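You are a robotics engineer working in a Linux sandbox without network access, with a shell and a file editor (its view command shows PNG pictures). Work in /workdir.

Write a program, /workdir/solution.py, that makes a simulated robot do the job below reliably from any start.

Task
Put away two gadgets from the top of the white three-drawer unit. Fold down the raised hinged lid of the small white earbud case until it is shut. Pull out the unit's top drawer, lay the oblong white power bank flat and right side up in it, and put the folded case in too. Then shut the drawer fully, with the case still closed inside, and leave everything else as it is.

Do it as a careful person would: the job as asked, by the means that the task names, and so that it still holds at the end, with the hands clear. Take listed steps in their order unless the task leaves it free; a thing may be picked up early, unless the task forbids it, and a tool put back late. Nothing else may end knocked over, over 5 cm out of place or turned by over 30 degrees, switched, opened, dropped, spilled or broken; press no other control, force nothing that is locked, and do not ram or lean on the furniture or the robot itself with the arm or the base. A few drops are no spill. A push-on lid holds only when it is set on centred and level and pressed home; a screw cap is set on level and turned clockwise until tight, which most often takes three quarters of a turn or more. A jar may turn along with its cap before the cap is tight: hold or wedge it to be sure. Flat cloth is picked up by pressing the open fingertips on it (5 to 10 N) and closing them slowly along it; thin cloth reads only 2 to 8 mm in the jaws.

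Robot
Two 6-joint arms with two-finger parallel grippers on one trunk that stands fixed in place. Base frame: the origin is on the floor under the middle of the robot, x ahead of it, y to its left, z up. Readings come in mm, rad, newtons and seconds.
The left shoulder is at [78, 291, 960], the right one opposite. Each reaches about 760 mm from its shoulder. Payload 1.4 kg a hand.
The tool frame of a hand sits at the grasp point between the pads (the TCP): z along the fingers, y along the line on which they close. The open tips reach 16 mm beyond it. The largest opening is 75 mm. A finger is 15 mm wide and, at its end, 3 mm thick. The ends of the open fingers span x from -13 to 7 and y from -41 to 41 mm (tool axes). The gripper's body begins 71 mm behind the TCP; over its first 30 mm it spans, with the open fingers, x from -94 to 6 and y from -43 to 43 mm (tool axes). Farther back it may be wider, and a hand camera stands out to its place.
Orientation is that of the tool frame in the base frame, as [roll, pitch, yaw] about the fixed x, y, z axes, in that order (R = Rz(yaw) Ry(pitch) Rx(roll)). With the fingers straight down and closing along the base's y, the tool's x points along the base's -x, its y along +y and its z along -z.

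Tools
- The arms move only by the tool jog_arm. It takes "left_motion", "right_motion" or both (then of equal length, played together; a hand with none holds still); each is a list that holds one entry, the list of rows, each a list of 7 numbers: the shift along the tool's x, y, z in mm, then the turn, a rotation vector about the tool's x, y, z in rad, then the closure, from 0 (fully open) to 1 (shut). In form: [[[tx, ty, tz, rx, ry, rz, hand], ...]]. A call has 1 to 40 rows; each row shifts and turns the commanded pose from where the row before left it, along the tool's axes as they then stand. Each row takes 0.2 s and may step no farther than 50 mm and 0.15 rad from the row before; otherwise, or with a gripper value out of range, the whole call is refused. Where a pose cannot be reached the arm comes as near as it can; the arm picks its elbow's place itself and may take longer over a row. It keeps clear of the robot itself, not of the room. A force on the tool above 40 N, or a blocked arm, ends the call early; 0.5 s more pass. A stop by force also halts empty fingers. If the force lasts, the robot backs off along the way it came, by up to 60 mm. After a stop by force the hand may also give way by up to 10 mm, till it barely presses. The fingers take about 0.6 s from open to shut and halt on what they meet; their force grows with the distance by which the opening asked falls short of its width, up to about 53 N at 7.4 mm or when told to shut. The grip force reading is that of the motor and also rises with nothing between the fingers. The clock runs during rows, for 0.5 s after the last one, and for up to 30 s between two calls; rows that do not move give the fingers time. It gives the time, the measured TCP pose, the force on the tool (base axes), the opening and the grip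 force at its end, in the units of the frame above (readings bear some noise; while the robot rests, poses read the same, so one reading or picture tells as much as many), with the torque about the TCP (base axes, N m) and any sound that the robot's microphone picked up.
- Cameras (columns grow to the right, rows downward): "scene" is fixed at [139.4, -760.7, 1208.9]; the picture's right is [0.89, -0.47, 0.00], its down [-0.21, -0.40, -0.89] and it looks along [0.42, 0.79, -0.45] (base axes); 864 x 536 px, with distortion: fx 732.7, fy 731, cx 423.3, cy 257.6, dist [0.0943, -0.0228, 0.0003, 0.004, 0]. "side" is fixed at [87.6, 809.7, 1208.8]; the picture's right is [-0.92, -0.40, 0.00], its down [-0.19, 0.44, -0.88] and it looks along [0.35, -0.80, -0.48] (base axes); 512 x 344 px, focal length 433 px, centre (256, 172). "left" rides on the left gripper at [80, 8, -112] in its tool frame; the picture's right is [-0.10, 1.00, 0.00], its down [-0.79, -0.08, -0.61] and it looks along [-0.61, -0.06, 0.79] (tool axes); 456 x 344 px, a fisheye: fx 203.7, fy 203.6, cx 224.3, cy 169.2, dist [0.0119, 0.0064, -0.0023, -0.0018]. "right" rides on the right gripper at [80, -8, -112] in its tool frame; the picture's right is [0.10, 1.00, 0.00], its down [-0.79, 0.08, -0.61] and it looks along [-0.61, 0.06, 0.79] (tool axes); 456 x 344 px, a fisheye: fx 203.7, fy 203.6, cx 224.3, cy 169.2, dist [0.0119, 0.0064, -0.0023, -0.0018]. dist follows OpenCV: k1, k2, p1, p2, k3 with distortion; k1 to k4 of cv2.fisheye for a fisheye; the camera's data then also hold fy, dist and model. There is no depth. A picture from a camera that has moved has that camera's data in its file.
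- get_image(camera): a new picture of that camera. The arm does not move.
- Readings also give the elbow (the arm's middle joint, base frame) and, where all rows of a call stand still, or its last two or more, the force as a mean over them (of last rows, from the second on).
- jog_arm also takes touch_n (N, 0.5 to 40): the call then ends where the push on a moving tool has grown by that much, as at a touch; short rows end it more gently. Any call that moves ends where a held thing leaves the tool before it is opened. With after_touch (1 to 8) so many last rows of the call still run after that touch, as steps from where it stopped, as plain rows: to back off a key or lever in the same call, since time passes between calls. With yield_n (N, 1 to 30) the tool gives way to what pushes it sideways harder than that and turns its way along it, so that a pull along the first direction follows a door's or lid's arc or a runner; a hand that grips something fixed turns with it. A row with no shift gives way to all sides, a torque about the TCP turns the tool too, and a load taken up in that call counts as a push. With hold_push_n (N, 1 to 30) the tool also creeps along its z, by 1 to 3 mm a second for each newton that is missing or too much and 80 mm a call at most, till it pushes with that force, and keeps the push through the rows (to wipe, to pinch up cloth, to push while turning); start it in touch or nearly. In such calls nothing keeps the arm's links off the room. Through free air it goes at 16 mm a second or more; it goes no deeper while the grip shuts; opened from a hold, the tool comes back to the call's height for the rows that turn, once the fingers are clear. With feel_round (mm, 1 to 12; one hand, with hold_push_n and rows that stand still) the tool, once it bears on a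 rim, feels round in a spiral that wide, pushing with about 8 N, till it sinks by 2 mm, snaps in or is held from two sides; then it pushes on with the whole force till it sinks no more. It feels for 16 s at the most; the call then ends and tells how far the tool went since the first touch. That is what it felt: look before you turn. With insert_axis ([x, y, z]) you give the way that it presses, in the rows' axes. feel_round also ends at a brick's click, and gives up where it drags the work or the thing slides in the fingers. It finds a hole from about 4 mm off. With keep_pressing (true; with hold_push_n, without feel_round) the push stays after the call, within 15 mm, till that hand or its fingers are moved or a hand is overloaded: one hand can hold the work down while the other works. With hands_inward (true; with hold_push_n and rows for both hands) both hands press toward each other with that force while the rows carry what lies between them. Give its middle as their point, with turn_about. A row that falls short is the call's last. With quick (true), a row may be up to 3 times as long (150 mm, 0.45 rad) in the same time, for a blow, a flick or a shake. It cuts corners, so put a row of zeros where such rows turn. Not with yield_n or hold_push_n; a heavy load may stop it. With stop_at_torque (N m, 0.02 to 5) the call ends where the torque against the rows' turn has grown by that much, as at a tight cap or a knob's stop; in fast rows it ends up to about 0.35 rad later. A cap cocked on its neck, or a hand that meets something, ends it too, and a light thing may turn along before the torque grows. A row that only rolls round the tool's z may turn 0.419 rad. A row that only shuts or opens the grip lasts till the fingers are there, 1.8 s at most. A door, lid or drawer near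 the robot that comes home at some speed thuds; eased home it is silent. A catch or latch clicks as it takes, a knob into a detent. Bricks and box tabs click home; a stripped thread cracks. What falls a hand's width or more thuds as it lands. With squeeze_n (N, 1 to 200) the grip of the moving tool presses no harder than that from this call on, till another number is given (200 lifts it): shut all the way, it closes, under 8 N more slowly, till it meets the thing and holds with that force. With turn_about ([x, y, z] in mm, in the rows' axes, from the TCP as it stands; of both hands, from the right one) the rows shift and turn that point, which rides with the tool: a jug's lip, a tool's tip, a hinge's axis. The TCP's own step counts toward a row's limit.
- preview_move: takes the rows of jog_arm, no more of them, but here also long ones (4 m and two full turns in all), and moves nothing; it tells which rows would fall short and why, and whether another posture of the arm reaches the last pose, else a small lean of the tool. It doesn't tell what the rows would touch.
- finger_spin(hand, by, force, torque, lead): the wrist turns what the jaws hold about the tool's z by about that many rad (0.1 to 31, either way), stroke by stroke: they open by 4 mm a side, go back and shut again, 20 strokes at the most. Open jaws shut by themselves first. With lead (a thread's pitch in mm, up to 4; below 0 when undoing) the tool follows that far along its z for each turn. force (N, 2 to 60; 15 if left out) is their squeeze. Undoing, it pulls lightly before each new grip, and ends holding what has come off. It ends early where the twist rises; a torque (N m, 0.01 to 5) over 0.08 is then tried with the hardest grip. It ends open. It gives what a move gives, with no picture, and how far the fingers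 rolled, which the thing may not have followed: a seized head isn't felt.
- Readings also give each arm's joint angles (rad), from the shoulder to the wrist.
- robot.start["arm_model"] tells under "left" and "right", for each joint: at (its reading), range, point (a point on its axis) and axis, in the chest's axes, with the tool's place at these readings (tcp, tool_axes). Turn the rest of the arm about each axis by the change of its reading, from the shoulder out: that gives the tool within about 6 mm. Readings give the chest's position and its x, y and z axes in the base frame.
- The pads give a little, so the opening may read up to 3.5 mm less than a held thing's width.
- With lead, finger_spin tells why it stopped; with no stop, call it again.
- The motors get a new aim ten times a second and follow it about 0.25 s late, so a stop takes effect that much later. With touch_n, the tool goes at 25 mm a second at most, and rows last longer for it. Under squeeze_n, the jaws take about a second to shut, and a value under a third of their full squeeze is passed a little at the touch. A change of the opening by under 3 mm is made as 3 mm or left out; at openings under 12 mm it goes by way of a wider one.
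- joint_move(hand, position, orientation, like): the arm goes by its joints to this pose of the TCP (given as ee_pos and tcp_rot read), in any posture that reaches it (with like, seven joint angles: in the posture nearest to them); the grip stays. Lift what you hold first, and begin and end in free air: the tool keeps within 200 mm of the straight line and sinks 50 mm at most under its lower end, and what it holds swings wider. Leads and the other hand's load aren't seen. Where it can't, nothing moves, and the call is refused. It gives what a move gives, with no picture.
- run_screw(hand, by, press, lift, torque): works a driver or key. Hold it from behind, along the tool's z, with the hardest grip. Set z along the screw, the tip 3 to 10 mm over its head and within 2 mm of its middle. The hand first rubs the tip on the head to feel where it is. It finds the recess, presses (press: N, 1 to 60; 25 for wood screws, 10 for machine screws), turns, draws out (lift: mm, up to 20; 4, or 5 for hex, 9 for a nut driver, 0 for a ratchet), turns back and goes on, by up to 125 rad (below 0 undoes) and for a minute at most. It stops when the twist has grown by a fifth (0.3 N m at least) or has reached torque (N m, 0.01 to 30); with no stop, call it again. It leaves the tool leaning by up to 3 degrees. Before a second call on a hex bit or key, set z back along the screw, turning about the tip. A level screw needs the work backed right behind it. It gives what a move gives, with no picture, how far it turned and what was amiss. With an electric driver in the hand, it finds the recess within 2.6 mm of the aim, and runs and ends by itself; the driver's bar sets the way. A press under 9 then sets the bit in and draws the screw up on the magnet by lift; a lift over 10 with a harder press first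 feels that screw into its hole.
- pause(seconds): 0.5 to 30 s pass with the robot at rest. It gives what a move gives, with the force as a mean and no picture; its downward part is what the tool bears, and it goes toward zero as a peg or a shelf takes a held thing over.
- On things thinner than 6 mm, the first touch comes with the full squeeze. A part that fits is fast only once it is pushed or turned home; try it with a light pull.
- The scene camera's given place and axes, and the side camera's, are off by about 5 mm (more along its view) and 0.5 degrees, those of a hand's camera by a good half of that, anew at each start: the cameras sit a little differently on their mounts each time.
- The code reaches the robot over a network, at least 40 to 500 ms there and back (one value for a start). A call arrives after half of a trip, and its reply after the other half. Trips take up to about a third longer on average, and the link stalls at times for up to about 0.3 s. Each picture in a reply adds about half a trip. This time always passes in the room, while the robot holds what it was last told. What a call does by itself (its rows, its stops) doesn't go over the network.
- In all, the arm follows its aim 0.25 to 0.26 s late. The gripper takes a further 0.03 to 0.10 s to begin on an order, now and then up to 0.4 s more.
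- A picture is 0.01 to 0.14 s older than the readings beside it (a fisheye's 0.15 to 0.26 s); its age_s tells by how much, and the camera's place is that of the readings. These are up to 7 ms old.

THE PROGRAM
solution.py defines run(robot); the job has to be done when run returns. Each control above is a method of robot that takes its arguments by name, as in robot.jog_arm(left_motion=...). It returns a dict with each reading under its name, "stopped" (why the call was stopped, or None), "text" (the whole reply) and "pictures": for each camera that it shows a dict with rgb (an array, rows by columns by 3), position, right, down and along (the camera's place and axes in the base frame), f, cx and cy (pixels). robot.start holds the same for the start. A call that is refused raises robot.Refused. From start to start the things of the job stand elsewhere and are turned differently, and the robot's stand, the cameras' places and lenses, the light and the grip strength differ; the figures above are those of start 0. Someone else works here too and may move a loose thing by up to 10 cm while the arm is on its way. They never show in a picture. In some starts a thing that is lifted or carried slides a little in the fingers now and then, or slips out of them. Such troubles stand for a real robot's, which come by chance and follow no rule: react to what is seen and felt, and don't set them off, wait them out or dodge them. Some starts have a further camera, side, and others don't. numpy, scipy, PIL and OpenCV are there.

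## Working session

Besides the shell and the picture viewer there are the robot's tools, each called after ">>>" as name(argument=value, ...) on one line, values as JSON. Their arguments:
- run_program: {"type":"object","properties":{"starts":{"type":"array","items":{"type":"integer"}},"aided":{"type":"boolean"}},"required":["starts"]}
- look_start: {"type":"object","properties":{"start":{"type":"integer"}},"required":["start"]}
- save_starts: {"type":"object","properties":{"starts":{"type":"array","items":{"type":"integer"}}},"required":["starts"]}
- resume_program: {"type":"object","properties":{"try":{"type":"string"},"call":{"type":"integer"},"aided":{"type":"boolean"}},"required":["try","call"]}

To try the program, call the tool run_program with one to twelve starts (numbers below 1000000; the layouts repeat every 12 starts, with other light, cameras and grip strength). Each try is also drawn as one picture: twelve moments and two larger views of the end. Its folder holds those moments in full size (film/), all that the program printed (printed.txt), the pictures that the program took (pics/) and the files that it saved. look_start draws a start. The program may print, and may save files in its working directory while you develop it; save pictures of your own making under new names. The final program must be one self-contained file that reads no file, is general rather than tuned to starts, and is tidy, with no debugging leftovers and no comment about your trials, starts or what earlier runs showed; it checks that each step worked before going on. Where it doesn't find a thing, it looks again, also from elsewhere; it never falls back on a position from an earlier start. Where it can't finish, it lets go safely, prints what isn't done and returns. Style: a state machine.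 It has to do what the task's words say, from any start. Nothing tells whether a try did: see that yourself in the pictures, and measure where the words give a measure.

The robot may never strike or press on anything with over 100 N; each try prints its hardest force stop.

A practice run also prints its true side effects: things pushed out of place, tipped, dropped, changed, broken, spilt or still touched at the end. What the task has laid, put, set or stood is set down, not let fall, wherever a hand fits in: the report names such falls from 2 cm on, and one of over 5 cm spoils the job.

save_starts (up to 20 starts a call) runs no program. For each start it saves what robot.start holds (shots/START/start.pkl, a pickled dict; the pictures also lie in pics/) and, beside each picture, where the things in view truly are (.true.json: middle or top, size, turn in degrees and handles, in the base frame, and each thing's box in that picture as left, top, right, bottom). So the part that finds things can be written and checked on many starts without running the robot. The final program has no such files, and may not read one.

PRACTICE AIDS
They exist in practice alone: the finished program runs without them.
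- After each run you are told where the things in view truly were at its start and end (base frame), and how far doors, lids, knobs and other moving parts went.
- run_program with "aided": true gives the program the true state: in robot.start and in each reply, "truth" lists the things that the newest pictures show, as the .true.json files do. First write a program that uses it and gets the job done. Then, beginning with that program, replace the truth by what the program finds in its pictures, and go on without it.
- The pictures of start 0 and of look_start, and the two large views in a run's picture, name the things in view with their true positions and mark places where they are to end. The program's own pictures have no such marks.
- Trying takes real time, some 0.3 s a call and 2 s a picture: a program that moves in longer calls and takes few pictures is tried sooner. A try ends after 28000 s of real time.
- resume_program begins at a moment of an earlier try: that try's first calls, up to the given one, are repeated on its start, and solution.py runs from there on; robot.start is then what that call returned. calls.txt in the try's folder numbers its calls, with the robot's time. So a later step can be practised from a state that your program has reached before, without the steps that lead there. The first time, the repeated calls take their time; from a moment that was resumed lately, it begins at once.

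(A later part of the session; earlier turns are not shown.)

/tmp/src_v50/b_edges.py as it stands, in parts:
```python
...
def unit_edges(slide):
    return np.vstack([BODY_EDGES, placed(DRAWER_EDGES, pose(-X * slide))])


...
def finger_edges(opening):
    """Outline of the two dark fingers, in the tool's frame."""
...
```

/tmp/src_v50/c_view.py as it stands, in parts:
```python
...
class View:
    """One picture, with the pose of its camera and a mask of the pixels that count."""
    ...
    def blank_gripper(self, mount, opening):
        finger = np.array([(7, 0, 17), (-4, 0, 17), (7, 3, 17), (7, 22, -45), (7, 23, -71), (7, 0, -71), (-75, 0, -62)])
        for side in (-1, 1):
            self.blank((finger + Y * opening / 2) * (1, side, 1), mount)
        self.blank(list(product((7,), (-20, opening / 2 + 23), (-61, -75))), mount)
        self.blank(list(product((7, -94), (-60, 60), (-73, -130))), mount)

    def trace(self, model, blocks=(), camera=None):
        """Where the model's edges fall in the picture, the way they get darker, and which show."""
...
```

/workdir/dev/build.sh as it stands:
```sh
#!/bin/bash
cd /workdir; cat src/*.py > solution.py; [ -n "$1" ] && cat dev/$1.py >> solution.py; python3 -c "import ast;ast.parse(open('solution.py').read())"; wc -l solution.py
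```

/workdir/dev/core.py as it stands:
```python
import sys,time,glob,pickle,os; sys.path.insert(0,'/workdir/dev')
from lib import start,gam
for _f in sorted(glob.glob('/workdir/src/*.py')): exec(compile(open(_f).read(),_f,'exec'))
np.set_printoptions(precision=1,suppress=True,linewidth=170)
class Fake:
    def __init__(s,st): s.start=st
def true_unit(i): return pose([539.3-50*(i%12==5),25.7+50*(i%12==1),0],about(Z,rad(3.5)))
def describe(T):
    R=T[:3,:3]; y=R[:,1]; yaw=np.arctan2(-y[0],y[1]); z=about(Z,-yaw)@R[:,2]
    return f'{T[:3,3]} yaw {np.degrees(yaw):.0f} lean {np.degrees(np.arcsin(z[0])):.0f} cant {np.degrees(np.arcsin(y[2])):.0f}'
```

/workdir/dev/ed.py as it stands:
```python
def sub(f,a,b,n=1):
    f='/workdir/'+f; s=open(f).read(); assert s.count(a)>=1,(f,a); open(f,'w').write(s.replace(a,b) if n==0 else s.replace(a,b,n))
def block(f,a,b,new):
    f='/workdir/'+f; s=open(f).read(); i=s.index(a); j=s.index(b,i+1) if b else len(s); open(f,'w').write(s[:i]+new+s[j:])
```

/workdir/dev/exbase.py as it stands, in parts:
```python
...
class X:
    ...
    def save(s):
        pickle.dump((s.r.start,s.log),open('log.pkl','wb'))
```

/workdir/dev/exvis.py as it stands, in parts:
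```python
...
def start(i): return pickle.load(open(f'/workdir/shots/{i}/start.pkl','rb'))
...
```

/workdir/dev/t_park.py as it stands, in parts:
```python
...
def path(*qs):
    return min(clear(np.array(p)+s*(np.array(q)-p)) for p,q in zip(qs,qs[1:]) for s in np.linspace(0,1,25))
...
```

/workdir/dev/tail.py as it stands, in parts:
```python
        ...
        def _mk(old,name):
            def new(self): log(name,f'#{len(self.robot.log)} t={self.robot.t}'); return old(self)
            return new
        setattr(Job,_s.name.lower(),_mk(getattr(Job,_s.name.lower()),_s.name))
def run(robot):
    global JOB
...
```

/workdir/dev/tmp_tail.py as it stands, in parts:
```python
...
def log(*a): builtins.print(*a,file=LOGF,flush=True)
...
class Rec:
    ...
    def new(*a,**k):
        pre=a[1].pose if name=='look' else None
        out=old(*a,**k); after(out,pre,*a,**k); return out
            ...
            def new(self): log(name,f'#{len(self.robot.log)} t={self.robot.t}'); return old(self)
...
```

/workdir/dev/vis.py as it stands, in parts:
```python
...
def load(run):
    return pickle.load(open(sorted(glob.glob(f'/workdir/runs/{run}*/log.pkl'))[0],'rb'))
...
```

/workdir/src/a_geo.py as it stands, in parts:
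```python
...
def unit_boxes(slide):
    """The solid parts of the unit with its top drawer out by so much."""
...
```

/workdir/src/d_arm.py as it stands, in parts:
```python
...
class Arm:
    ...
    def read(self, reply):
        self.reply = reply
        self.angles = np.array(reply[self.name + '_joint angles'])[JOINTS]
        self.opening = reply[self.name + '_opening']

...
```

```bash
cd /workdir && cat > dev/t_ov52.py <<'E'
exec(open('/workdir/dev/core.py').read())
from PIL import Image
d=sys.argv[1]; L=pickle.load(open(d+'/log.pkl','rb')); V=[v for v in L['views'] if v['cam'] in('left','right')]
tiles=[]
for c in map(int,sys.argv[2:]):
    v=[v for v in V if v['call']==c][0]; view=View(v['lens']); view.pose=v['pose']; view.blank_gripper(v['mount'],v['opening'])
    im=cv2.resize(np.uint8(255*(np.asarray(v['lens']['rgb'])/255)**0.6),None,fx=2,fy=2,interpolation=cv2.INTER_CUBIC)
    px,_,sh=view.trace(unit_edges(v['slide']),unit_boxes(v['slide']))
    for p in px[sh]: cv2.circle(im,tuple(np.int32(2*p+0.5)),1,(255,0,0),-1)
    px,_,sh=View(v['lens']).trace(finger_edges(v['opening']),(),v['mount'])
    for p in px[sh]: cv2.circle(im,tuple(np.int32(2*p+0.5)),1,(0,255,0),-1)
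    tiles.append(im)
Image.fromarray(np.vstack([np.hstack(tiles[k:k+2]) for k in range(0,len(tiles),2)])).save('/tmp/ov.png')
E
python3 dev/t_ov52.py runs/052_start78 12 18 167 176
```

```text
(no output)
```

View /tmp/ov.png

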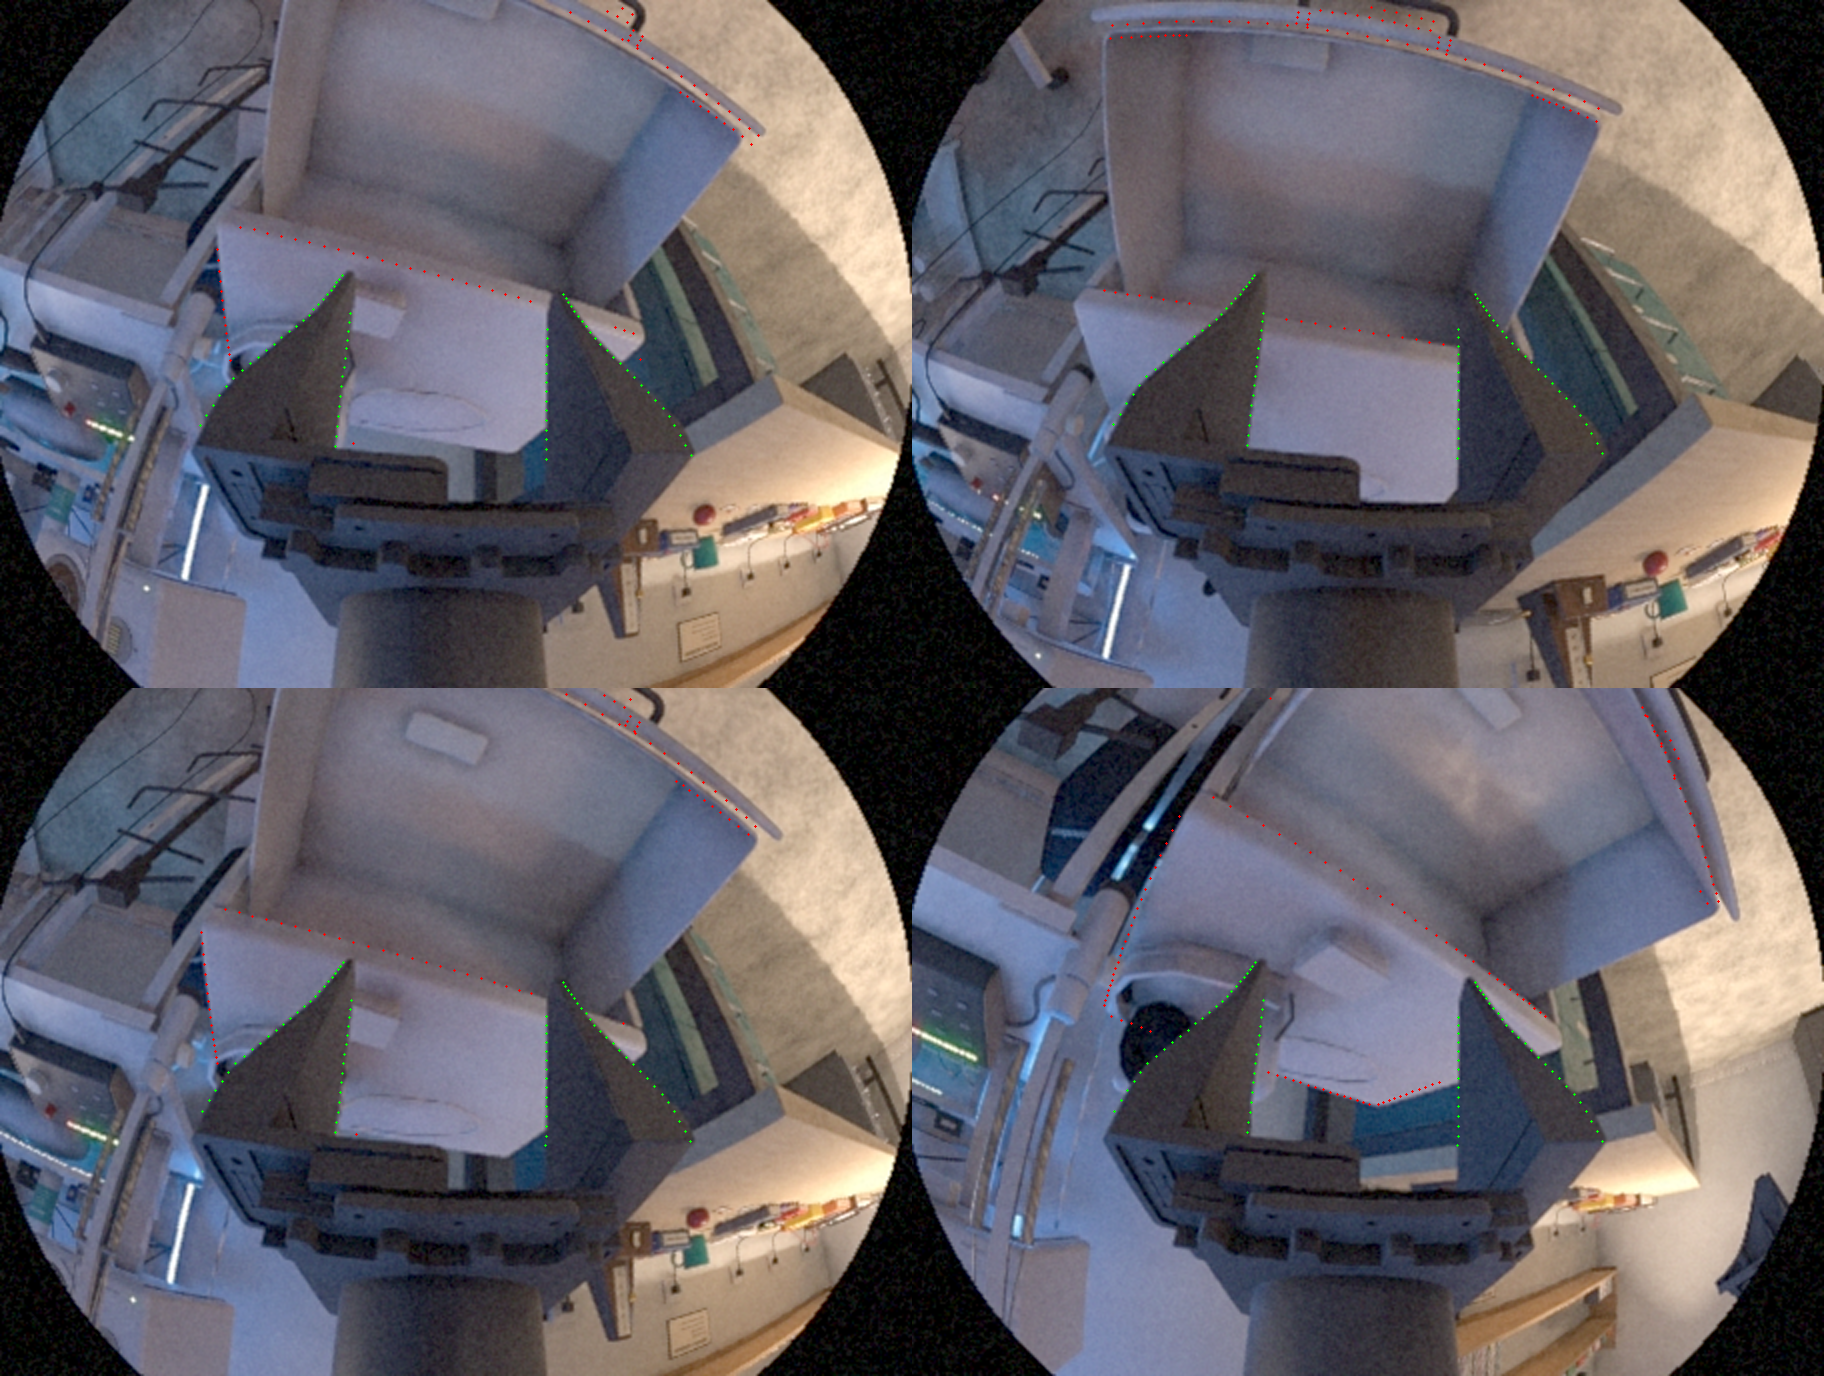

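```bash
cd /workdir && python3 - <<'E'
import glob,os
from PIL import Image, ImageDraw
import numpy as np
d='runs/051_start82/pics/'
fs=sorted(f for f in os.listdir(d) if f.endswith('.png') and ('left' in f or 'right' in f))
sel=fs[-13:-1]
W=Image.new('RGB',(456*4,344*3))
for i,f in enumerate(sel):
    im=Image.fromarray(np.uint8(255*(np.asarray(Image.open(d+f).convert('RGB'))/255)**0.6)); ImageDraw.Draw(im).text((3,3),f,fill='red'); W.paste(im,((i%4)*456,(i//4)*344))
W.save('/tmp/s82.png')
E
sed -n 132,193p runs/051_start82/calls.txt | tr '\n' ';'
```

```text
132 296.7 s jog_arm;133 299.3 s jog_arm;134 305.2 s jog_arm;135 307.4 s jog_arm;136 310.1 s jog_arm;137 312.6 s jog_arm;138 313.9 s jog_arm;139 315.3 s jog_arm;140 319.0 s jog_arm;141 320.7 s jog_arm;142 324.7 s jog_arm;143 326.1 s pause;144 326.4 s get_image;145 331.7 s jog_arm;146 334.4 s jog_arm;147 335.7 s pause;148 336.0 s get_image;149 340.9 s jog_arm;150 343.2 s jog_arm;151 344.5 s pause;152 344.9 s get_image;153 347.7 s jog_arm;154 350.1 s jog_arm;155 351.5 s jog_arm;156 352.9 s jog_arm;157 356.6 s jog_arm;158 358.3 s jog_arm;159 361.9 s jog_arm;160 363.3 s pause;161 363.7 s get_image;162 369.0 s jog_arm;163 372.6 s jog_arm;164 376.3 s jog_arm;165 380.0 s jog_arm;166 382.6 s jog_arm;167 384.1 s pause;168 384.4 s get_image;169 388.0 s jog_arm;170 390.4 s jog_arm;171 391.9 s pause;172 392.2 s get_image;173 395.0 s jog_arm;174 397.3 s jog_arm;175 401.9 s jog_arm;176 403.6 s jog_arm;177 405.2 s jog_arm;178 406.9 s jog_arm;179 408.6 s jog_arm;180 410.3 s jog_arm;181 411.9 s jog_arm;182 413.2 s jog_arm;183 414.6 s jog_arm;184 417.3 s jog_arm;185 419.0 s jog_arm;186 420.3 s pause;187 420.7 s get_image;188 424.3 s jog_arm;189 429.2 s jog_arm;190 430.5 s pause;191 430.9 s get_image;192 434.9 s jog_arm;193 438.6 s jog_arm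;
```

View /tmp/s82.png

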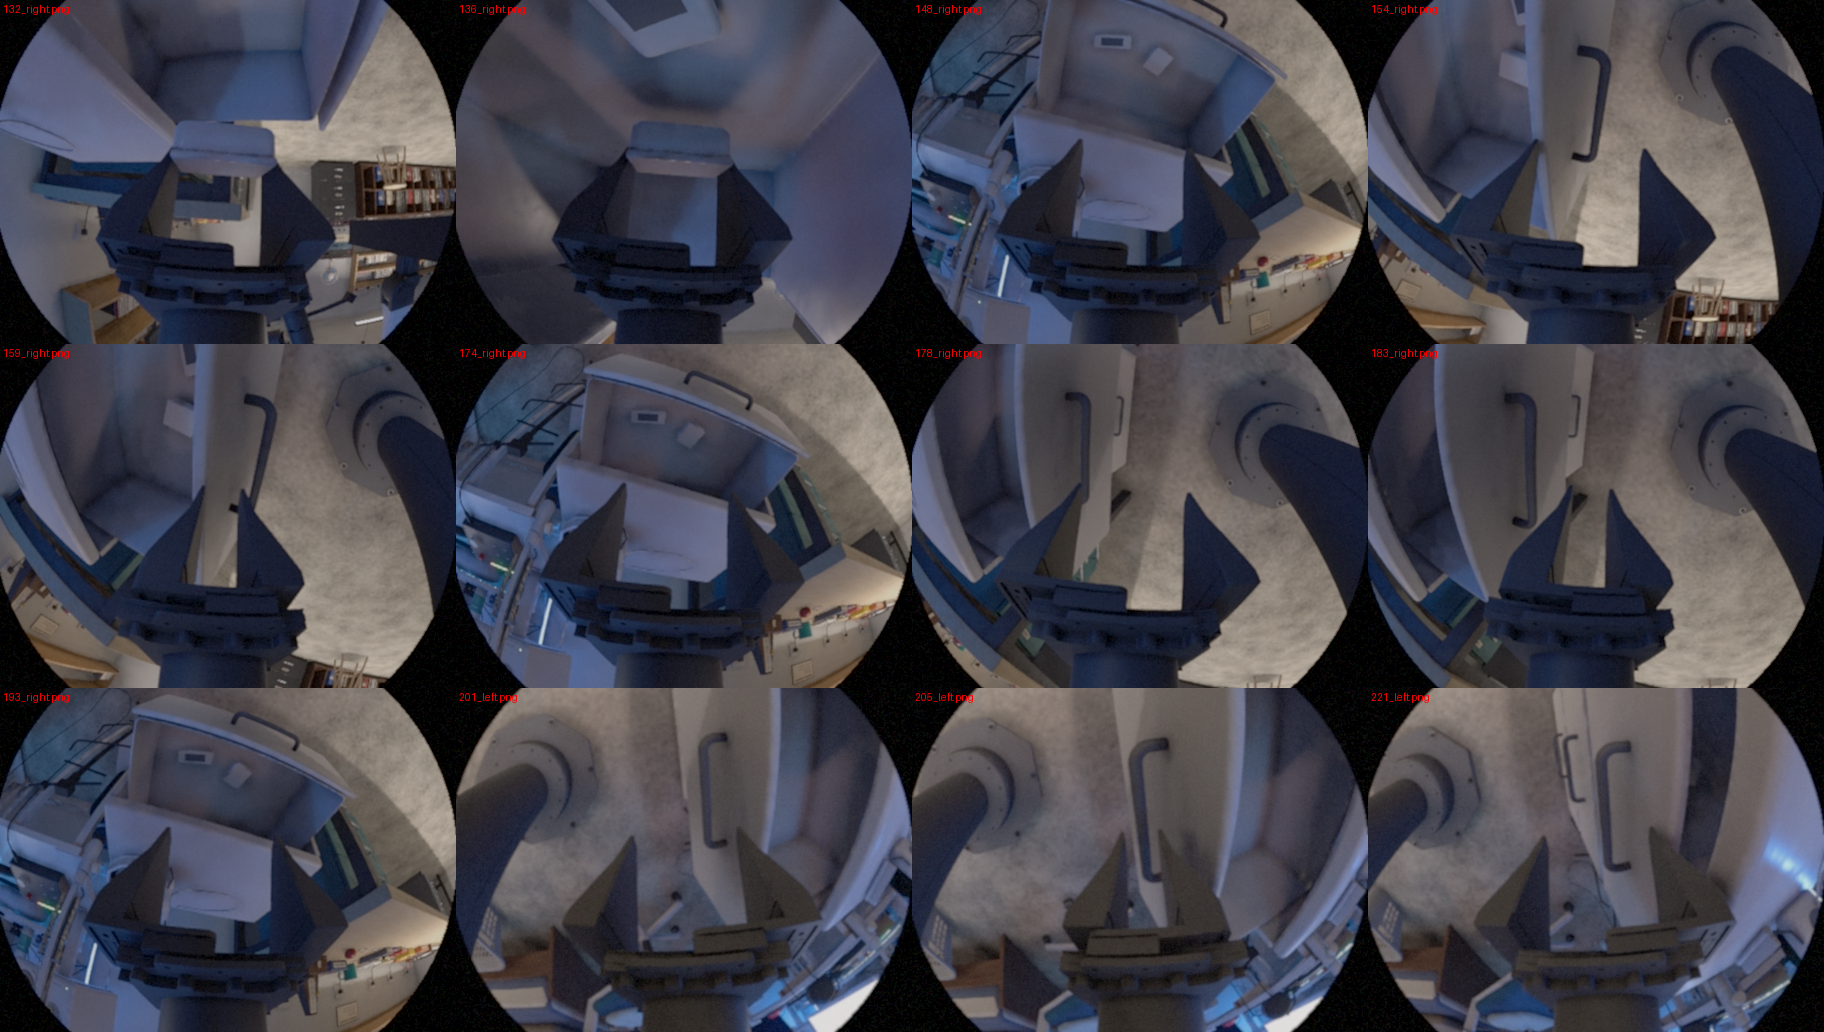

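```bash
cd /workdir && python3 - <<'E'
import sys; sys.path.insert(0,'dev')
from ed import *
sub('dev/tail.py',"            def new(self): log(name,f'#{len(self.robot.log)} t={self.robot.t}'); return old(self)\n","""            def new(self):
                if self.robot.t-self.robot.start['t']>1000: raise SystemError('time limit')
                log(name,f'#{len(self.robot.log)} t={self.robot.t}'); return old(self)
""")
E
dev/build.sh tail
```

```text
1696 solution.py
```

>>> run_program(starts=[82], aided=true)

```text
start 82: the program ran to its end; ended at 410 s after 184 calls; force stops 0; side effects: none; picture: runs/053_start82/film.png
truly, at the start (base frame, mm): earbud case lid middle [619.0, -40.0, 741.0], turned to 100.0 degrees (shut 0.0, open 100.0); white unit top drawer middle [625.0, 31.0, 531.0], slid to 12.0 (shut 0.0, open 240.0); white power bank middle [600.0, 80.0, 707.0], turned -90.0 degrees; white unit top drawer top [688.0, 35.0, 464.0], turned -87.0 degrees; earbud case middle [590.0, -40.0, 709.0], turned -90.0 degrees; microphone arm lower link middle [671.0, -211.0, 990.0], turned to -0.0 degrees (shut -10.0, open 25.0); microphone arm swivel middle [665.0, -209.0, 788.0], turned to 0.0 degrees (shut -50.0, open 35.0); microphone cable middle [362.0, -268.0, 1264.0]; white gaming headset middle [735.0, -99.0, 783.0], turned -90.0 degrees
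truly, at the end (base frame, mm): earbud case lid middle [653.0, 50.0, 485.0], turned to -0.0 degrees (shut 0.0, open 100.0); white unit top drawer middle [637.0, 32.0, 531.0], slid to -0.0 (shut 0.0, open 240.0); white power bank middle [664.0, -61.0, 471.0], turned -71.0 degrees; white unit top drawer top [700.0, 36.0, 464.0], turned -87.0 degrees; microphone cable middle [362.0, -268.0, 1264.0]; microphone arm lower link middle [671.0, -211.0, 990.0], turned to -0.0 degrees (shut -10.0, open 25.0); microphone arm swivel middle [665.0, -209.0, 788.0], turned to 0.0 degrees (shut -50.0, open 35.0); headphone plug middle [734.0, -426.0, 765.0], turned -88.0 degrees
truly, parts that move: earbud case lid turns from 0 (shut) to 100 (open) degrees: 100 at the start, -0 to 100 on the way, -0 at the end; white unit top drawer slides from 0 (shut) to 240 (open) mm: 12 at the start, -0 to 205.9 on the way, -0 at the end; microphone arm lower link turns from -10 (shut) to 25 (open) degrees: -0 at the start, -0 to -0 on the way, -0 at the end; microphone arm swivel turns from -50 (shut) to 35 (open) degrees: 0 at the start, 0 to 0 on the way, 0 at the end; audio interface dim key slides from 0 (shut) to 2 (open) mm: -0 at the start, -0 to -0 on the way, -0 at the end; audio interface low cut key slides from 0 (shut) to 2 (open) mm: -0 at the start, -0 to -0 on the way, -0 at the end; audio interface mute key slides from 0 (shut) to 2 (open) mm: -0 at the start, -0 to -0 on the way, -0 at the end; audio interface phantom key slides from 0 (shut) to 2 (open) mm: -0 at the start, -0 to -0 on the way, -0 at the end
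LAY: the left arm was stopped: stopped in row 6 (left hand): the held thing left the tool; the commanded pose is now the measured one
```

```bash
cd /workdir && cut -c1-190 runs/053_start82/log.txt
```

```text
FIND_UNIT #0 t=0
   !! 1 4.8 thud None
SURVEY #2 t=8.5
 look#6 right share 0.80 n 475 d [-1.2  1.2  4. ] [-1.9 -3.6 -1.7] slide 11.1 true 12.0
   seen bank 16/0 [ 64.5  50.1 699.6] -3 0 true [ 64.1  50.3 700. ] -4 0 
   seen case 34/5 [ 46.8 -69.7 699.5] -4 95 true [ 46.8 -68.9 700. ] -4 0 100.0
FOLD_LID #8 t=13.4
  plan right [ 81.1 -71.9 769.5] yaw -4 lean 50 cant -0
 look#11 right share 0.77 n 49 d [-1.5 -0.5 -2.5] [ 0.1  0.5 -0.6] slide 11.1 true 12.0
   seen case 16/0 [ 51.5 -67.8 698.9] -5 98 true [ 46.8 -68.9 700. ] -4 0 100.0
 look#15 right share 0.65 n 68 d [-1.7 -1.4  1.8] [-0.   0.  -0.1] slide 11.1 true 12.0
   seen case 14/0 [ 49.2 -68.9 700. ] -5 102 true [ 46.8 -68.9 700. ] -4 0 100.0
  entered #16 t=39.1 miss [0.9 1.3 2.6] F [-1.0, 0.3, 2.0] op 18.2 q3 0.92
   !! 17 44.0 thud None
  pressed True #19 t=47.3 [ 47.2 -66.7 725.8] F [-2.4, -2.1, 3.6] op 18.2 q3 1.40
SURVEY #21 t=51.0
 look#25 right share 0.86 n 223 d [ 1.2 -0.4 -1.4] [ 0.2 -0.4  0.4] slide 11.1 true 12.0
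   seen bank 18/0 [ 64.   48.3 700. ] -3 0 true [ 64.1  50.3 700. ] -4 0 
   seen case 48/0 [ 46.3 -68.1 700.7] -3 0 true [ 45.8 -68.8 700. ] -4 0 -0.0
OPEN_DRAWER #27 t=57.5
  plan left [-46.7  10.  584.6] yaw -90 lean 0 cant 20 -> [-245.6   10.   584.6] yaw -90 lean -5 cant 15 210
 look#33 left share 0.89 n 220 d [ 2.5 -2.2 -1.4] [-2.3  1.   0.9] slide 10.9 true 12.0
 look#37 left share 0.75 n 138 d [1.7 4.2 0.9] [ 0.3  0.2 -0.3] slide 12.6 true 12.0
 look#41 left share 0.80 n 133 d [-0.5 -2.1  1. ] [ 0.1 -0.1  0.2] slide 12.2 true 12.0
  entered #42 t=103.5 miss [ 0.5 -0.7  0.8] F [-4.6, 2.6, 3.6] op 24.2 q3 1.09
  gripped #43 t=105.7 [-42.5  13.1 570.2] F [-2.7, 1.1, 2.3] op 9.4 q3 1.08
  pressed False #47 t=116.5 [-240.6   13.   573.4] F [4.4, -1.3, -1.2] op 9.4 q3 1.66
 look#53 left share 0.92 n 71 d [ 1.2  1.3 -2.6] [-0.1  0.3 -0.3] slide 206.4 true 205.3
SURVEY #53 t=124.9
 look#57 left share 0.87 n 100 d [-2.3 -1.1  2.3] [ 0.  -0.6  0.4] slide 204.2 true 205.3
   UNSEEN bank 9/0 [ 64.7  49.2 699.2] -1 0 true [ 64.1  50.3 700. ] -4 0 
   UNSEEN bank 9/6 [ 64.4  49.6 699.4] -1 0 true [ 64.1  50.3 700. ] -4 0 
 look#62 left share 0.78 n 73 d [-2.3  0.2 -0. ] [0.2 0.1 0.1] slide 204.2 true 205.3
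   seen bank 29/0 [ 65.3  50.  699.1] -1 0 true [ 64.1  50.3 700. ] -4 0 
   seen case 53/3 [ 46.6 -69.8 700.2] -3 0 true [ 45.8 -68.8 700. ] -4 0 -0.0
PICK #64 t=141.8
  plan left [ 63.9  53.7 717. ] yaw -79 lean 40 cant -0 -> [-91.1 -96.3 481.8] yaw -75 lean 40 cant 0
 look#67 left share 0.83 n 81 d [ 0.2 -2.7  2.5] [-0.5  0.  -0.5] slide 204.3 true 205.3
   seen bank 22/0 [ 63.6  46.9 698.7] -4 0 true [ 64.1  50.3 700. ] -4 0 
 look#71 left share 0.76 n 66 d [-0.7  0.6 -1.7] [ 0.2  0.3 -0.1] slide 204.2 true 205.3
   seen bank 17/0 [ 62.7  44.3 699.4] -4 0 true [ 64.1  50.3 700. ] -4 0 
  entered #72 t=165.6 miss [-0.8 -0.1  1. ] F [-8.1, 2.8, 2.7] op 62.4 q3 0.84
  gripped #73 t=167.8 [ 65.1  39.9 703.7] F [5.7, -1.9, 1.5] op 34.6 q3 0.84
LAY #73 t=167.8
   !! 74 170.7 None stopped in row 6 (left hand): the held thing left the tool; the commanded pose is now the measured one
>>> LAY: the left arm was stopped: stopped in row 6 (left hand): the held thing left the tool; the commanded pose is now the measured one
RECOVER #74 t=170.7
SURVEY #78 t=177.0
 look#81 left share 0.98 n 92 d [ 0.4  0.4 -1. ] [-0.1 -0.3 -0. ] slide 204.0 true 205.3
   seen bank 15/6 [ 58.2  49.6 699.2] 10 0 true [ 58.1  51.6 700. ] 10 0 
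   seen case 32/2 [ 46.  -70.5 700.6] -3 0 true [ 45.8 -68.8 700. ] -4 0 -0.0
PICK #83 t=181.8
  plan left [ 57.5  53.4 717. ] yaw -80 lean 40 cant -0 -> [-91.  -96.3 481.8] yaw -75 lean 40 cant 0
 look#86 left share 0.77 n 81 d [-0.7  0.2  0.6] [ 0.   0.2 -0.1] slide 204.1 true 205.3
   seen bank 25/0 [ 57.7  47.4 698.7] 9 0 true [ 58.1  51.6 700. ] 10 0 
 look#90 left share 0.78 n 65 d [0.6 0.2 0.1] [-0.1  0.   0. ] slide 204.1 true 205.3
   seen bank 12/0 [ 56.4  43.9 699.1] 9 0 true [ 58.1  51.6 700. ] 10 0 
  entered #91 t=204.3 miss [1.2 0.2 1.5] F [-1.2, 1.0, 3.0] op 62.9 q3 0.92
  gripped #92 t=206.5 [ 57.9  40.9 702.8] F [-8.8, 1.5, 3.1] op 34.6 q3 0.92
LAY #92 t=206.5
 look#95 left share 0.77 n 71 d [-0.8 -0.3 -0.9] [ 0.   0.  -0.2] slide 204.3 true 205.3
   held [ 53.4  45.6 735.1] 9 op 34.6 true [ 54.2  52.9 734. ] 10 1 
 look#98 left share 0.48 n 44 d [ 1.7  1.7 -3.7] [0.1 0.4 0.1] slide 204.9 true 205.3
   held [-94.1 -91.6 731.2] 15 op 34.6 true [-93.4 -84.4 731. ] 14 2 
 look#101 left share 0.00 n 1 d [0. 0. 0.] [ 0. -0. -0.] slide 204.9 true 205.3
   held [-96.6 -93.8 481.4] 15 op 34.6 true [-94.5 -85.3 482. ] 16 1 
  pressed True #104 t=229.9 [ -86.6 -104.7  466.2] F [-3.9, 2.2, 6.5] op 34.6 q3 0.88
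SURVEY #109 t=240.6
 look#112 left share 0.91 n 103 d [ 0.5 -2.9  2.8] [ 0.1 -0.5  0.2] slide 204.0 true 205.3
   seen bank 31/2 [-86.8 -95.1 464. ] 15 0 true [-86.1 -94.8 464. ] 16 0 
   seen case 33/3 [ 46.2 -70.6 700.4] -3 0 true [ 45.8 -68.8 700. ] -4 0 -0.0
PICK #114 t=245.7
  plan right [ 43.1 -70.4 718.8] yaw -3 lean 35 cant 0 -> [-102.8   17.   482.4] yaw 75 lean 35 cant 0
 look#120 right share 0.85 n 73 d [-4.3  0.7 -0. ] [-0.3  0.1 -0.4] slide 204.0 true 205.3
   seen case 20/0 [ 46.6 -69.7 699.7] -3 0 true [ 45.8 -68.8 700. ] -4 0 -0.0
 look#124 right share 0.75 n 77 d [-0.5 -1.8  1.1] [ 0.2  0.1 -0. ] slide 204.0 true 205.3
   seen case 18/2 [ 45.4 -69.4 700.2] -4 0 true [ 45.8 -68.8 700. ] -4 0 -0.0
  entered #127 t=285.2 miss [ 1.1 -1.3  1.3] F [-3.7, -1.4, 1.0] op 74.9 q3 0.81
  gripped #128 t=287.0 [ 51.9 -70.1 704.9] F [2.3, 1.9, 1.7] op 59.8 q3 0.82
LAY #128 t=287.0
 look#131 right share 0.79 n 77 d [ 0.   0.3 -0.1] [ 0.  0. -0.] slide 204.0 true 205.3
   held [ 43.2 -73.5 731.7] -5 op 59.8 true [ 39.5 -72.5 730. ] -4 1 -0.0
 look#134 right share 0.60 n 48 d [ 1.3  0.6 -1.2] [0.5 0.1 0.3] slide 204.1 true 205.3
   held [-102.4   15.9  737.4] 74 op 59.5 true [-99.7  10.2 735. ] 76 2 -0.0
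 look#137 right share 0.00 n 5 d [0. 0. 0.] [ 0. -0.  0.] slide 204.1 true 205.3
   held [-105.3   17.4  487.2] 75 op 59.5 true [-99.5  13.2 483. ] 76 4 0.0
  pressed True #140 t=311.9 [-95.5  24.8 472.7] F [-5.3, -2.7, 7.6] op 59.5 q3 0.77
SURVEY #145 t=322.2
 look#148 right share 0.82 n 111 d [ 0.2  2.  -0.3] [-0.6 -0.4  0. ] slide 203.8 true 205.3
   seen bank 37/4 [-86.7 -94.6 463.8] 15 0 true [-86.1 -94.8 464. ] 16 0 
   seen case 45/4 [-90.9  18.2 464.2] 75 0 true [-90.2  17.6 464. ] 76 0 -0.0
SHUT_DRAWER #150 t=327.6
  plan left [-239.4   10.   584.6] yaw -90 lean -5 cant 15 -> [-35.6  10.  584.6] yaw -90 lean 0 cant 20 0
 look#157 left share 0.95 n 74 d [ 2.4  0.9 -1.6] [-0.   0.4 -0.4] slide 206.7 true 205.3
 look#161 left share 0.96 n 52 d [-0.6 -0.3 -0.4] [-0.   0.1  0.1] slide 206.6 true 205.3
  entered #162 t=362.8 miss [-1.5  0.7  0.2] F [-1.5, 1.4, 2.9] op 23.7 q3 1.65
  gripped #163 t=365.0 [-238.6   12.5  569.6] F [1.0, -0.6, 1.2] op 9.6 q3 1.65
  pressed True #172 t=384.4 [-28.8  12.7 565.6] F [-10.3, 2.3, 6.2] op 9.1 q3 0.85
 look#178 left share 0.74 n 130 d [-0.6  1.9  0.6] [ 0.2 -0.4  0.1] slide 1.2 true -0.0
SURVEY #178 t=392.9
 look#182 left share 0.85 n 214 d [ 2.5 -1.6  0.7] [-0.1 -0.2  0.2] slide -0.4 true -0.0
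FINISH #182 t=401.5
```

```bash
cd /workdir && cat runs/051_start82/pics/159_right.json; echo; ls runs/051_start82/pics | grep png | tr '\n' ' '; cat dev/lib.py; cat src/b_edges.py | sed -n 1,120p
```

```text
{"position": [294.1, -78.6, 754.2], "right": [-0.9151, -0.1258, -0.3829], "down": [-0.3422, 0.7445, 0.5732], "along": [0.213, 0.6556, -0.7245], "f": 203.7, "cx": 224.3, "cy": 169.2, "fy": 203.6, "dist": [0.0119, 0.0064, -0.0023, -0.0018], "model": "fisheye", "age_s": 0.19}
000_left.png 000_right.png 000_scene.png 000_side.png 006_right.png 007_scene.png 008_side.png 012_right.png 017_right.png 029_right.png 030_scene.png 031_side.png 040_left.png 045_left.png 050_left.png 066_left.png 071_left.png 072_scene.png 073_side.png 077_left.png 082_left.png 088_left.png 091_left.png 095_left.png 108_left.png 109_scene.png 110_side.png 119_right.png 123_right.png 129_right.png 132_right.png 136_right.png 148_right.png 149_scene.png 150_side.png 154_right.png 159_right.png 174_right.png 178_right.png 183_right.png 193_right.png 201_left.png 205_left.png 221_left.png 226_left.png import numpy as np, cv2, pickle, json
from scipy.spatial.transform import Rotation as Rot
def project(cam, P, pos=None, R=None):
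    if R is None: R=np.array([cam['right'],cam['down'],cam['along']],float).T
    if pos is None: pos=np.array(cam['position'],float)
    q=(np.atleast_2d(P)-pos)@R
    x,y,z=q[...,0],q[...,1],q[...,2]
    m=cam.get('model'); fy=cam.get('fy',cam['f'])
    if m=='fisheye':
        r=np.hypot(x,y)+1e-9; th=np.arctan2(r,z); k=cam['dist']; t2=th*th
        d=th*(1+t2*(k[0]+t2*(k[1]+t2*(k[2]+t2*k[3]))))
        u,v=x/r*d,y/r*d
    else:
        u,v=x/z,y/z
        if m=='radial':
            k1,k2,p1,p2,k3=cam['dist']; r2=u*u+v*v; s=1+r2*(k1+r2*(k2+r2*k3))
            u,v=u*s+2*p1*u*v+p2*(r2+2*u*u), v*s+p1*(r2+2*v*v)+2*p2*u*v
    return np.stack([cam['f']*u+cam['cx'],fy*v+cam['cy']],-1)
def ray(cam,uv):
    uv=np.atleast_2d(np.array(uv,float)); fy=cam.get('fy',cam['f'])
    K=np.array([[cam['f'],0,cam['cx']],[0,fy,cam['cy']],[0,0,1]])
    m=cam.get('model')
    if m=='fisheye': n=cv2.fisheye.undistortPoints(uv[:,None],K,np.array(cam['dist'],float))[:,0]
    else: n=cv2.undistortPoints(uv[:,None],K,np.array(cam.get('dist',[0,0,0,0,0]),float))[:,0]
    d=np.c_[n,np.ones(len(n))]; R=np.array([cam['right'],cam['down'],cam['along']],float).T
    d=d@R.T
    return d/np.linalg.norm(d,axis=1,keepdims=True)
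def start(i): return pickle.load(open(f'/workdir/shots/{i}/start.pkl','rb'))
def gam(im,g=0.6): return np.clip(255*(im/255.)**g,0,255).astype(np.uint8)
def boxpts(c,s,yaw):
    R=Rot.from_euler('z',yaw,degrees=True).as_matrix()
    g=np.array([[a,b,d] for a in(-.5,.5) for b in(-.5,.5) for d in(-.5,.5)])*s
    return g@R.T+c

# ---------------------------------------------------------------- edge models
# A model is a table with one row for each point on an edge. The edge may be rounded, and the
# picture is expected to get darker across it toward OUT (SIGN -1: brighter, 0: either). It shows
# only while the camera lies on the SEEN side of one face and not on the HIDDEN side of another.

POINT, ALONG, OUT, SEEN, HIDDEN = (slice(i, i + 3) for i in range(0, 15, 3))
RADIUS, SIGN = 15, 16


def edge(a, b, count, out=NONE, seen=NONE, hidden=NONE, radius=0.0, sign=1):
    a, b = np.array(a, float), np.array(b, float)
    points = a + np.outer((np.arange(count) + 0.5) / count, b - a)
    return np.hstack([points, np.tile([*normed(b - a), *out, *seen, *hidden, radius, sign], (count, 1))])


def unsigned(model, rows=slice(None)):
    model = model.copy()
    model[rows, SIGN] = 0
    return model


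def outline(low, high, radius, counts, without=()):
    """The silhouette edges of a rounded box, but for those beside the faces in 'without'."""
    low, high, rows = np.add(low, radius), np.subtract(high, radius), []
    for k, s, t in product(range(3), (-1, 1), (-1, 1)):
        one, other = s * EYE[k - 1], t * EYE[k - 2]
        if counts[k] and not any(dot(one + other, face) > 0 for face in without):
            start = np.where(one + other > 0, high, low)
            end = start + (high - low) * EYE[k]
            rows += [edge(start, end, counts[k], one + other, one, other, radius),
                     edge(start, end, counts[k], one + other, other, one, radius)]
    return np.vstack(rows)


def rectangle(size, height, sign):
    """The border of a level patch, but for its corners."""
    rows = []
    for k, s in product((0, 1), (-1, 1)):
        middle, half = s * EYE[k] * size[k] / 2 + Z * height, EYE[1 - k] * (size[1 - k] / 2 - 3)
        rows.append(edge(middle - half, middle + half, int(size[1 - k] / 5), s * EYE[k], Z, sign=sign))
    return np.vstack(rows)


def dark_rod(a, b, count):
    return np.vstack([edge(p, q, count, radius=BAR_RADIUS, sign=-1) for p, q in ((a, b), (b, a))])


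def placed(model, frame):
    model = model.copy()
    model[:, POINT] = carry(frame, model[:, POINT])
    for part in (ALONG, OUT, SEEN, HIDDEN):
        model[:, part] = model[:, part] @ frame[:3, :3].T
    return model


def silhouette(model, eye):
    """The model's edge points as seen from the eye, the way across each, and which show."""
    sight = normed(eye - model[..., POINT])
    across = normed(np.cross(model[..., ALONG], sight))
    across *= np.where(dot(across, model[..., OUT]) < 0, -1, 1)[..., None]
    shows = (dot(sight, model[..., SEEN]) >= 0) & (dot(sight, model[..., HIDDEN]) <= 0)
    shows &= np.abs(dot(sight, model[..., ALONG])) < 0.97
    return model[..., POINT] + across * model[..., RADIUS, None], across, shows


def handle_edges(level):
    middle = BAR - Z * DRAWER_PITCH * level
    ends = [middle + Y * BAR_HALF * s for s in (-1, 1)]
    posts = [dark_rod(end + X * 6, end + X * 21, 3) for end in ends]
    return np.vstack([dark_rod(ends[0] + Y * 8, ends[1] - Y * 8, 10), *posts])


BODY_EDGES = np.vstack([
    outline((0, -HALF_WIDTH, SLAB_Z), (DEPTH, HALF_WIDTH, TOP_Z), 7, (24, 32, 0)),
    outline((0, -BODY_HALF, 60), (DEPTH, BODY_HALF, FLOOR_Z), 1, (0, 0, 10), [X]),
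    handle_edges(1), handle_edges(2)])
DRAWER_EDGES = np.vstack([
    outline((FRONT_X[0], -FRONT_HALF, FRONT_Z[0]), (FRONT_X[1], FRONT_HALF, FRONT_Z[1]), 2, (0, 28, 10), [-Z]),
    handle_edges(0)])


def unit_edges(slide):
    return np.vstack([BODY_EDGES, placed(DRAWER_EDGES, pose(-X * slide))])


def lid_frame(angle):
    return pose((CASE[0] / 2, 0, TRAY_HEIGHT), about(Y, angle))


LID_PLATE = (-CASE[0], -CASE[1] / 2, 1), (0, CASE[1] / 2, LID_THICKNESS), 1.4
RAISED_LID_EDGES = unsigned(outline(*LID_PLATE, (6, 10, 0), [X]))
RIM_EDGES = rectangle(CASE[:2] - 2 * WALL, TRAY_HEIGHT, -1)
SHUT_CASE_EDGES = placed(outline(*LID_PLATE, (9, 12, 0)), lid_frame(0))
SHADED_CASE_EDGES = np.vstack([         # under the hand the lid may be darker than what lies behind it
    unsigned(SHUT_CASE_EDGES, SHUT_CASE_EDGES[:, SEEN] @ Z > 0.5),
    outline(CASE * (-0.5, -0.5, 0), (*CASE[:2] / 2, TRAY_HEIGHT), 3, (5, 7, 2), [Z])])
BANK_EDGES = np.vstack([
    rectangle(DISPLAY, BANK[2], -1),
    outline(BANK * (-0.5, -0.5, 0), BANK * (0.5, 0.5, 1), 4.3, (4, 8, 0))])


def open_case_edges(lid):
    return np.vstack([RIM_EDGES, placed(RAISED_LID_EDGES, lid_frame(lid))])


def finger_edges(opening):
    """Outline of the two dark fingers, in the tool's frame."""
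    inner = [(-8.2, 0, 13), (-18.9, 0, 0), (-28.6, 0, -15), (-38.7, 0, -30)]
    outer = [(7, 2.2, 13), (7, 4.2, 0), (7, 7.8, -15), (7, 14.3, -30), (7, 20.9, -45), (7, 22.7, -62)]
    rows = []
    for side, (line, out) in product((-1, 1), ((inner, -Y), (outer, Y))):
        points = (np.array(line) + Y * opening / 2) * (1, side, 1)
        rows += [edge(a, b, 5, out * side, sign=-1) for a, b in zip(points, points[1:])]
    return np.vstack(rows)
```

>>> save_starts(starts=[82])

```text
shots/82: start.pkl, pics/000_scene.true.json, pics/000_right.true.json, pics/000_left.true.json, pics/000_side.true.json
```

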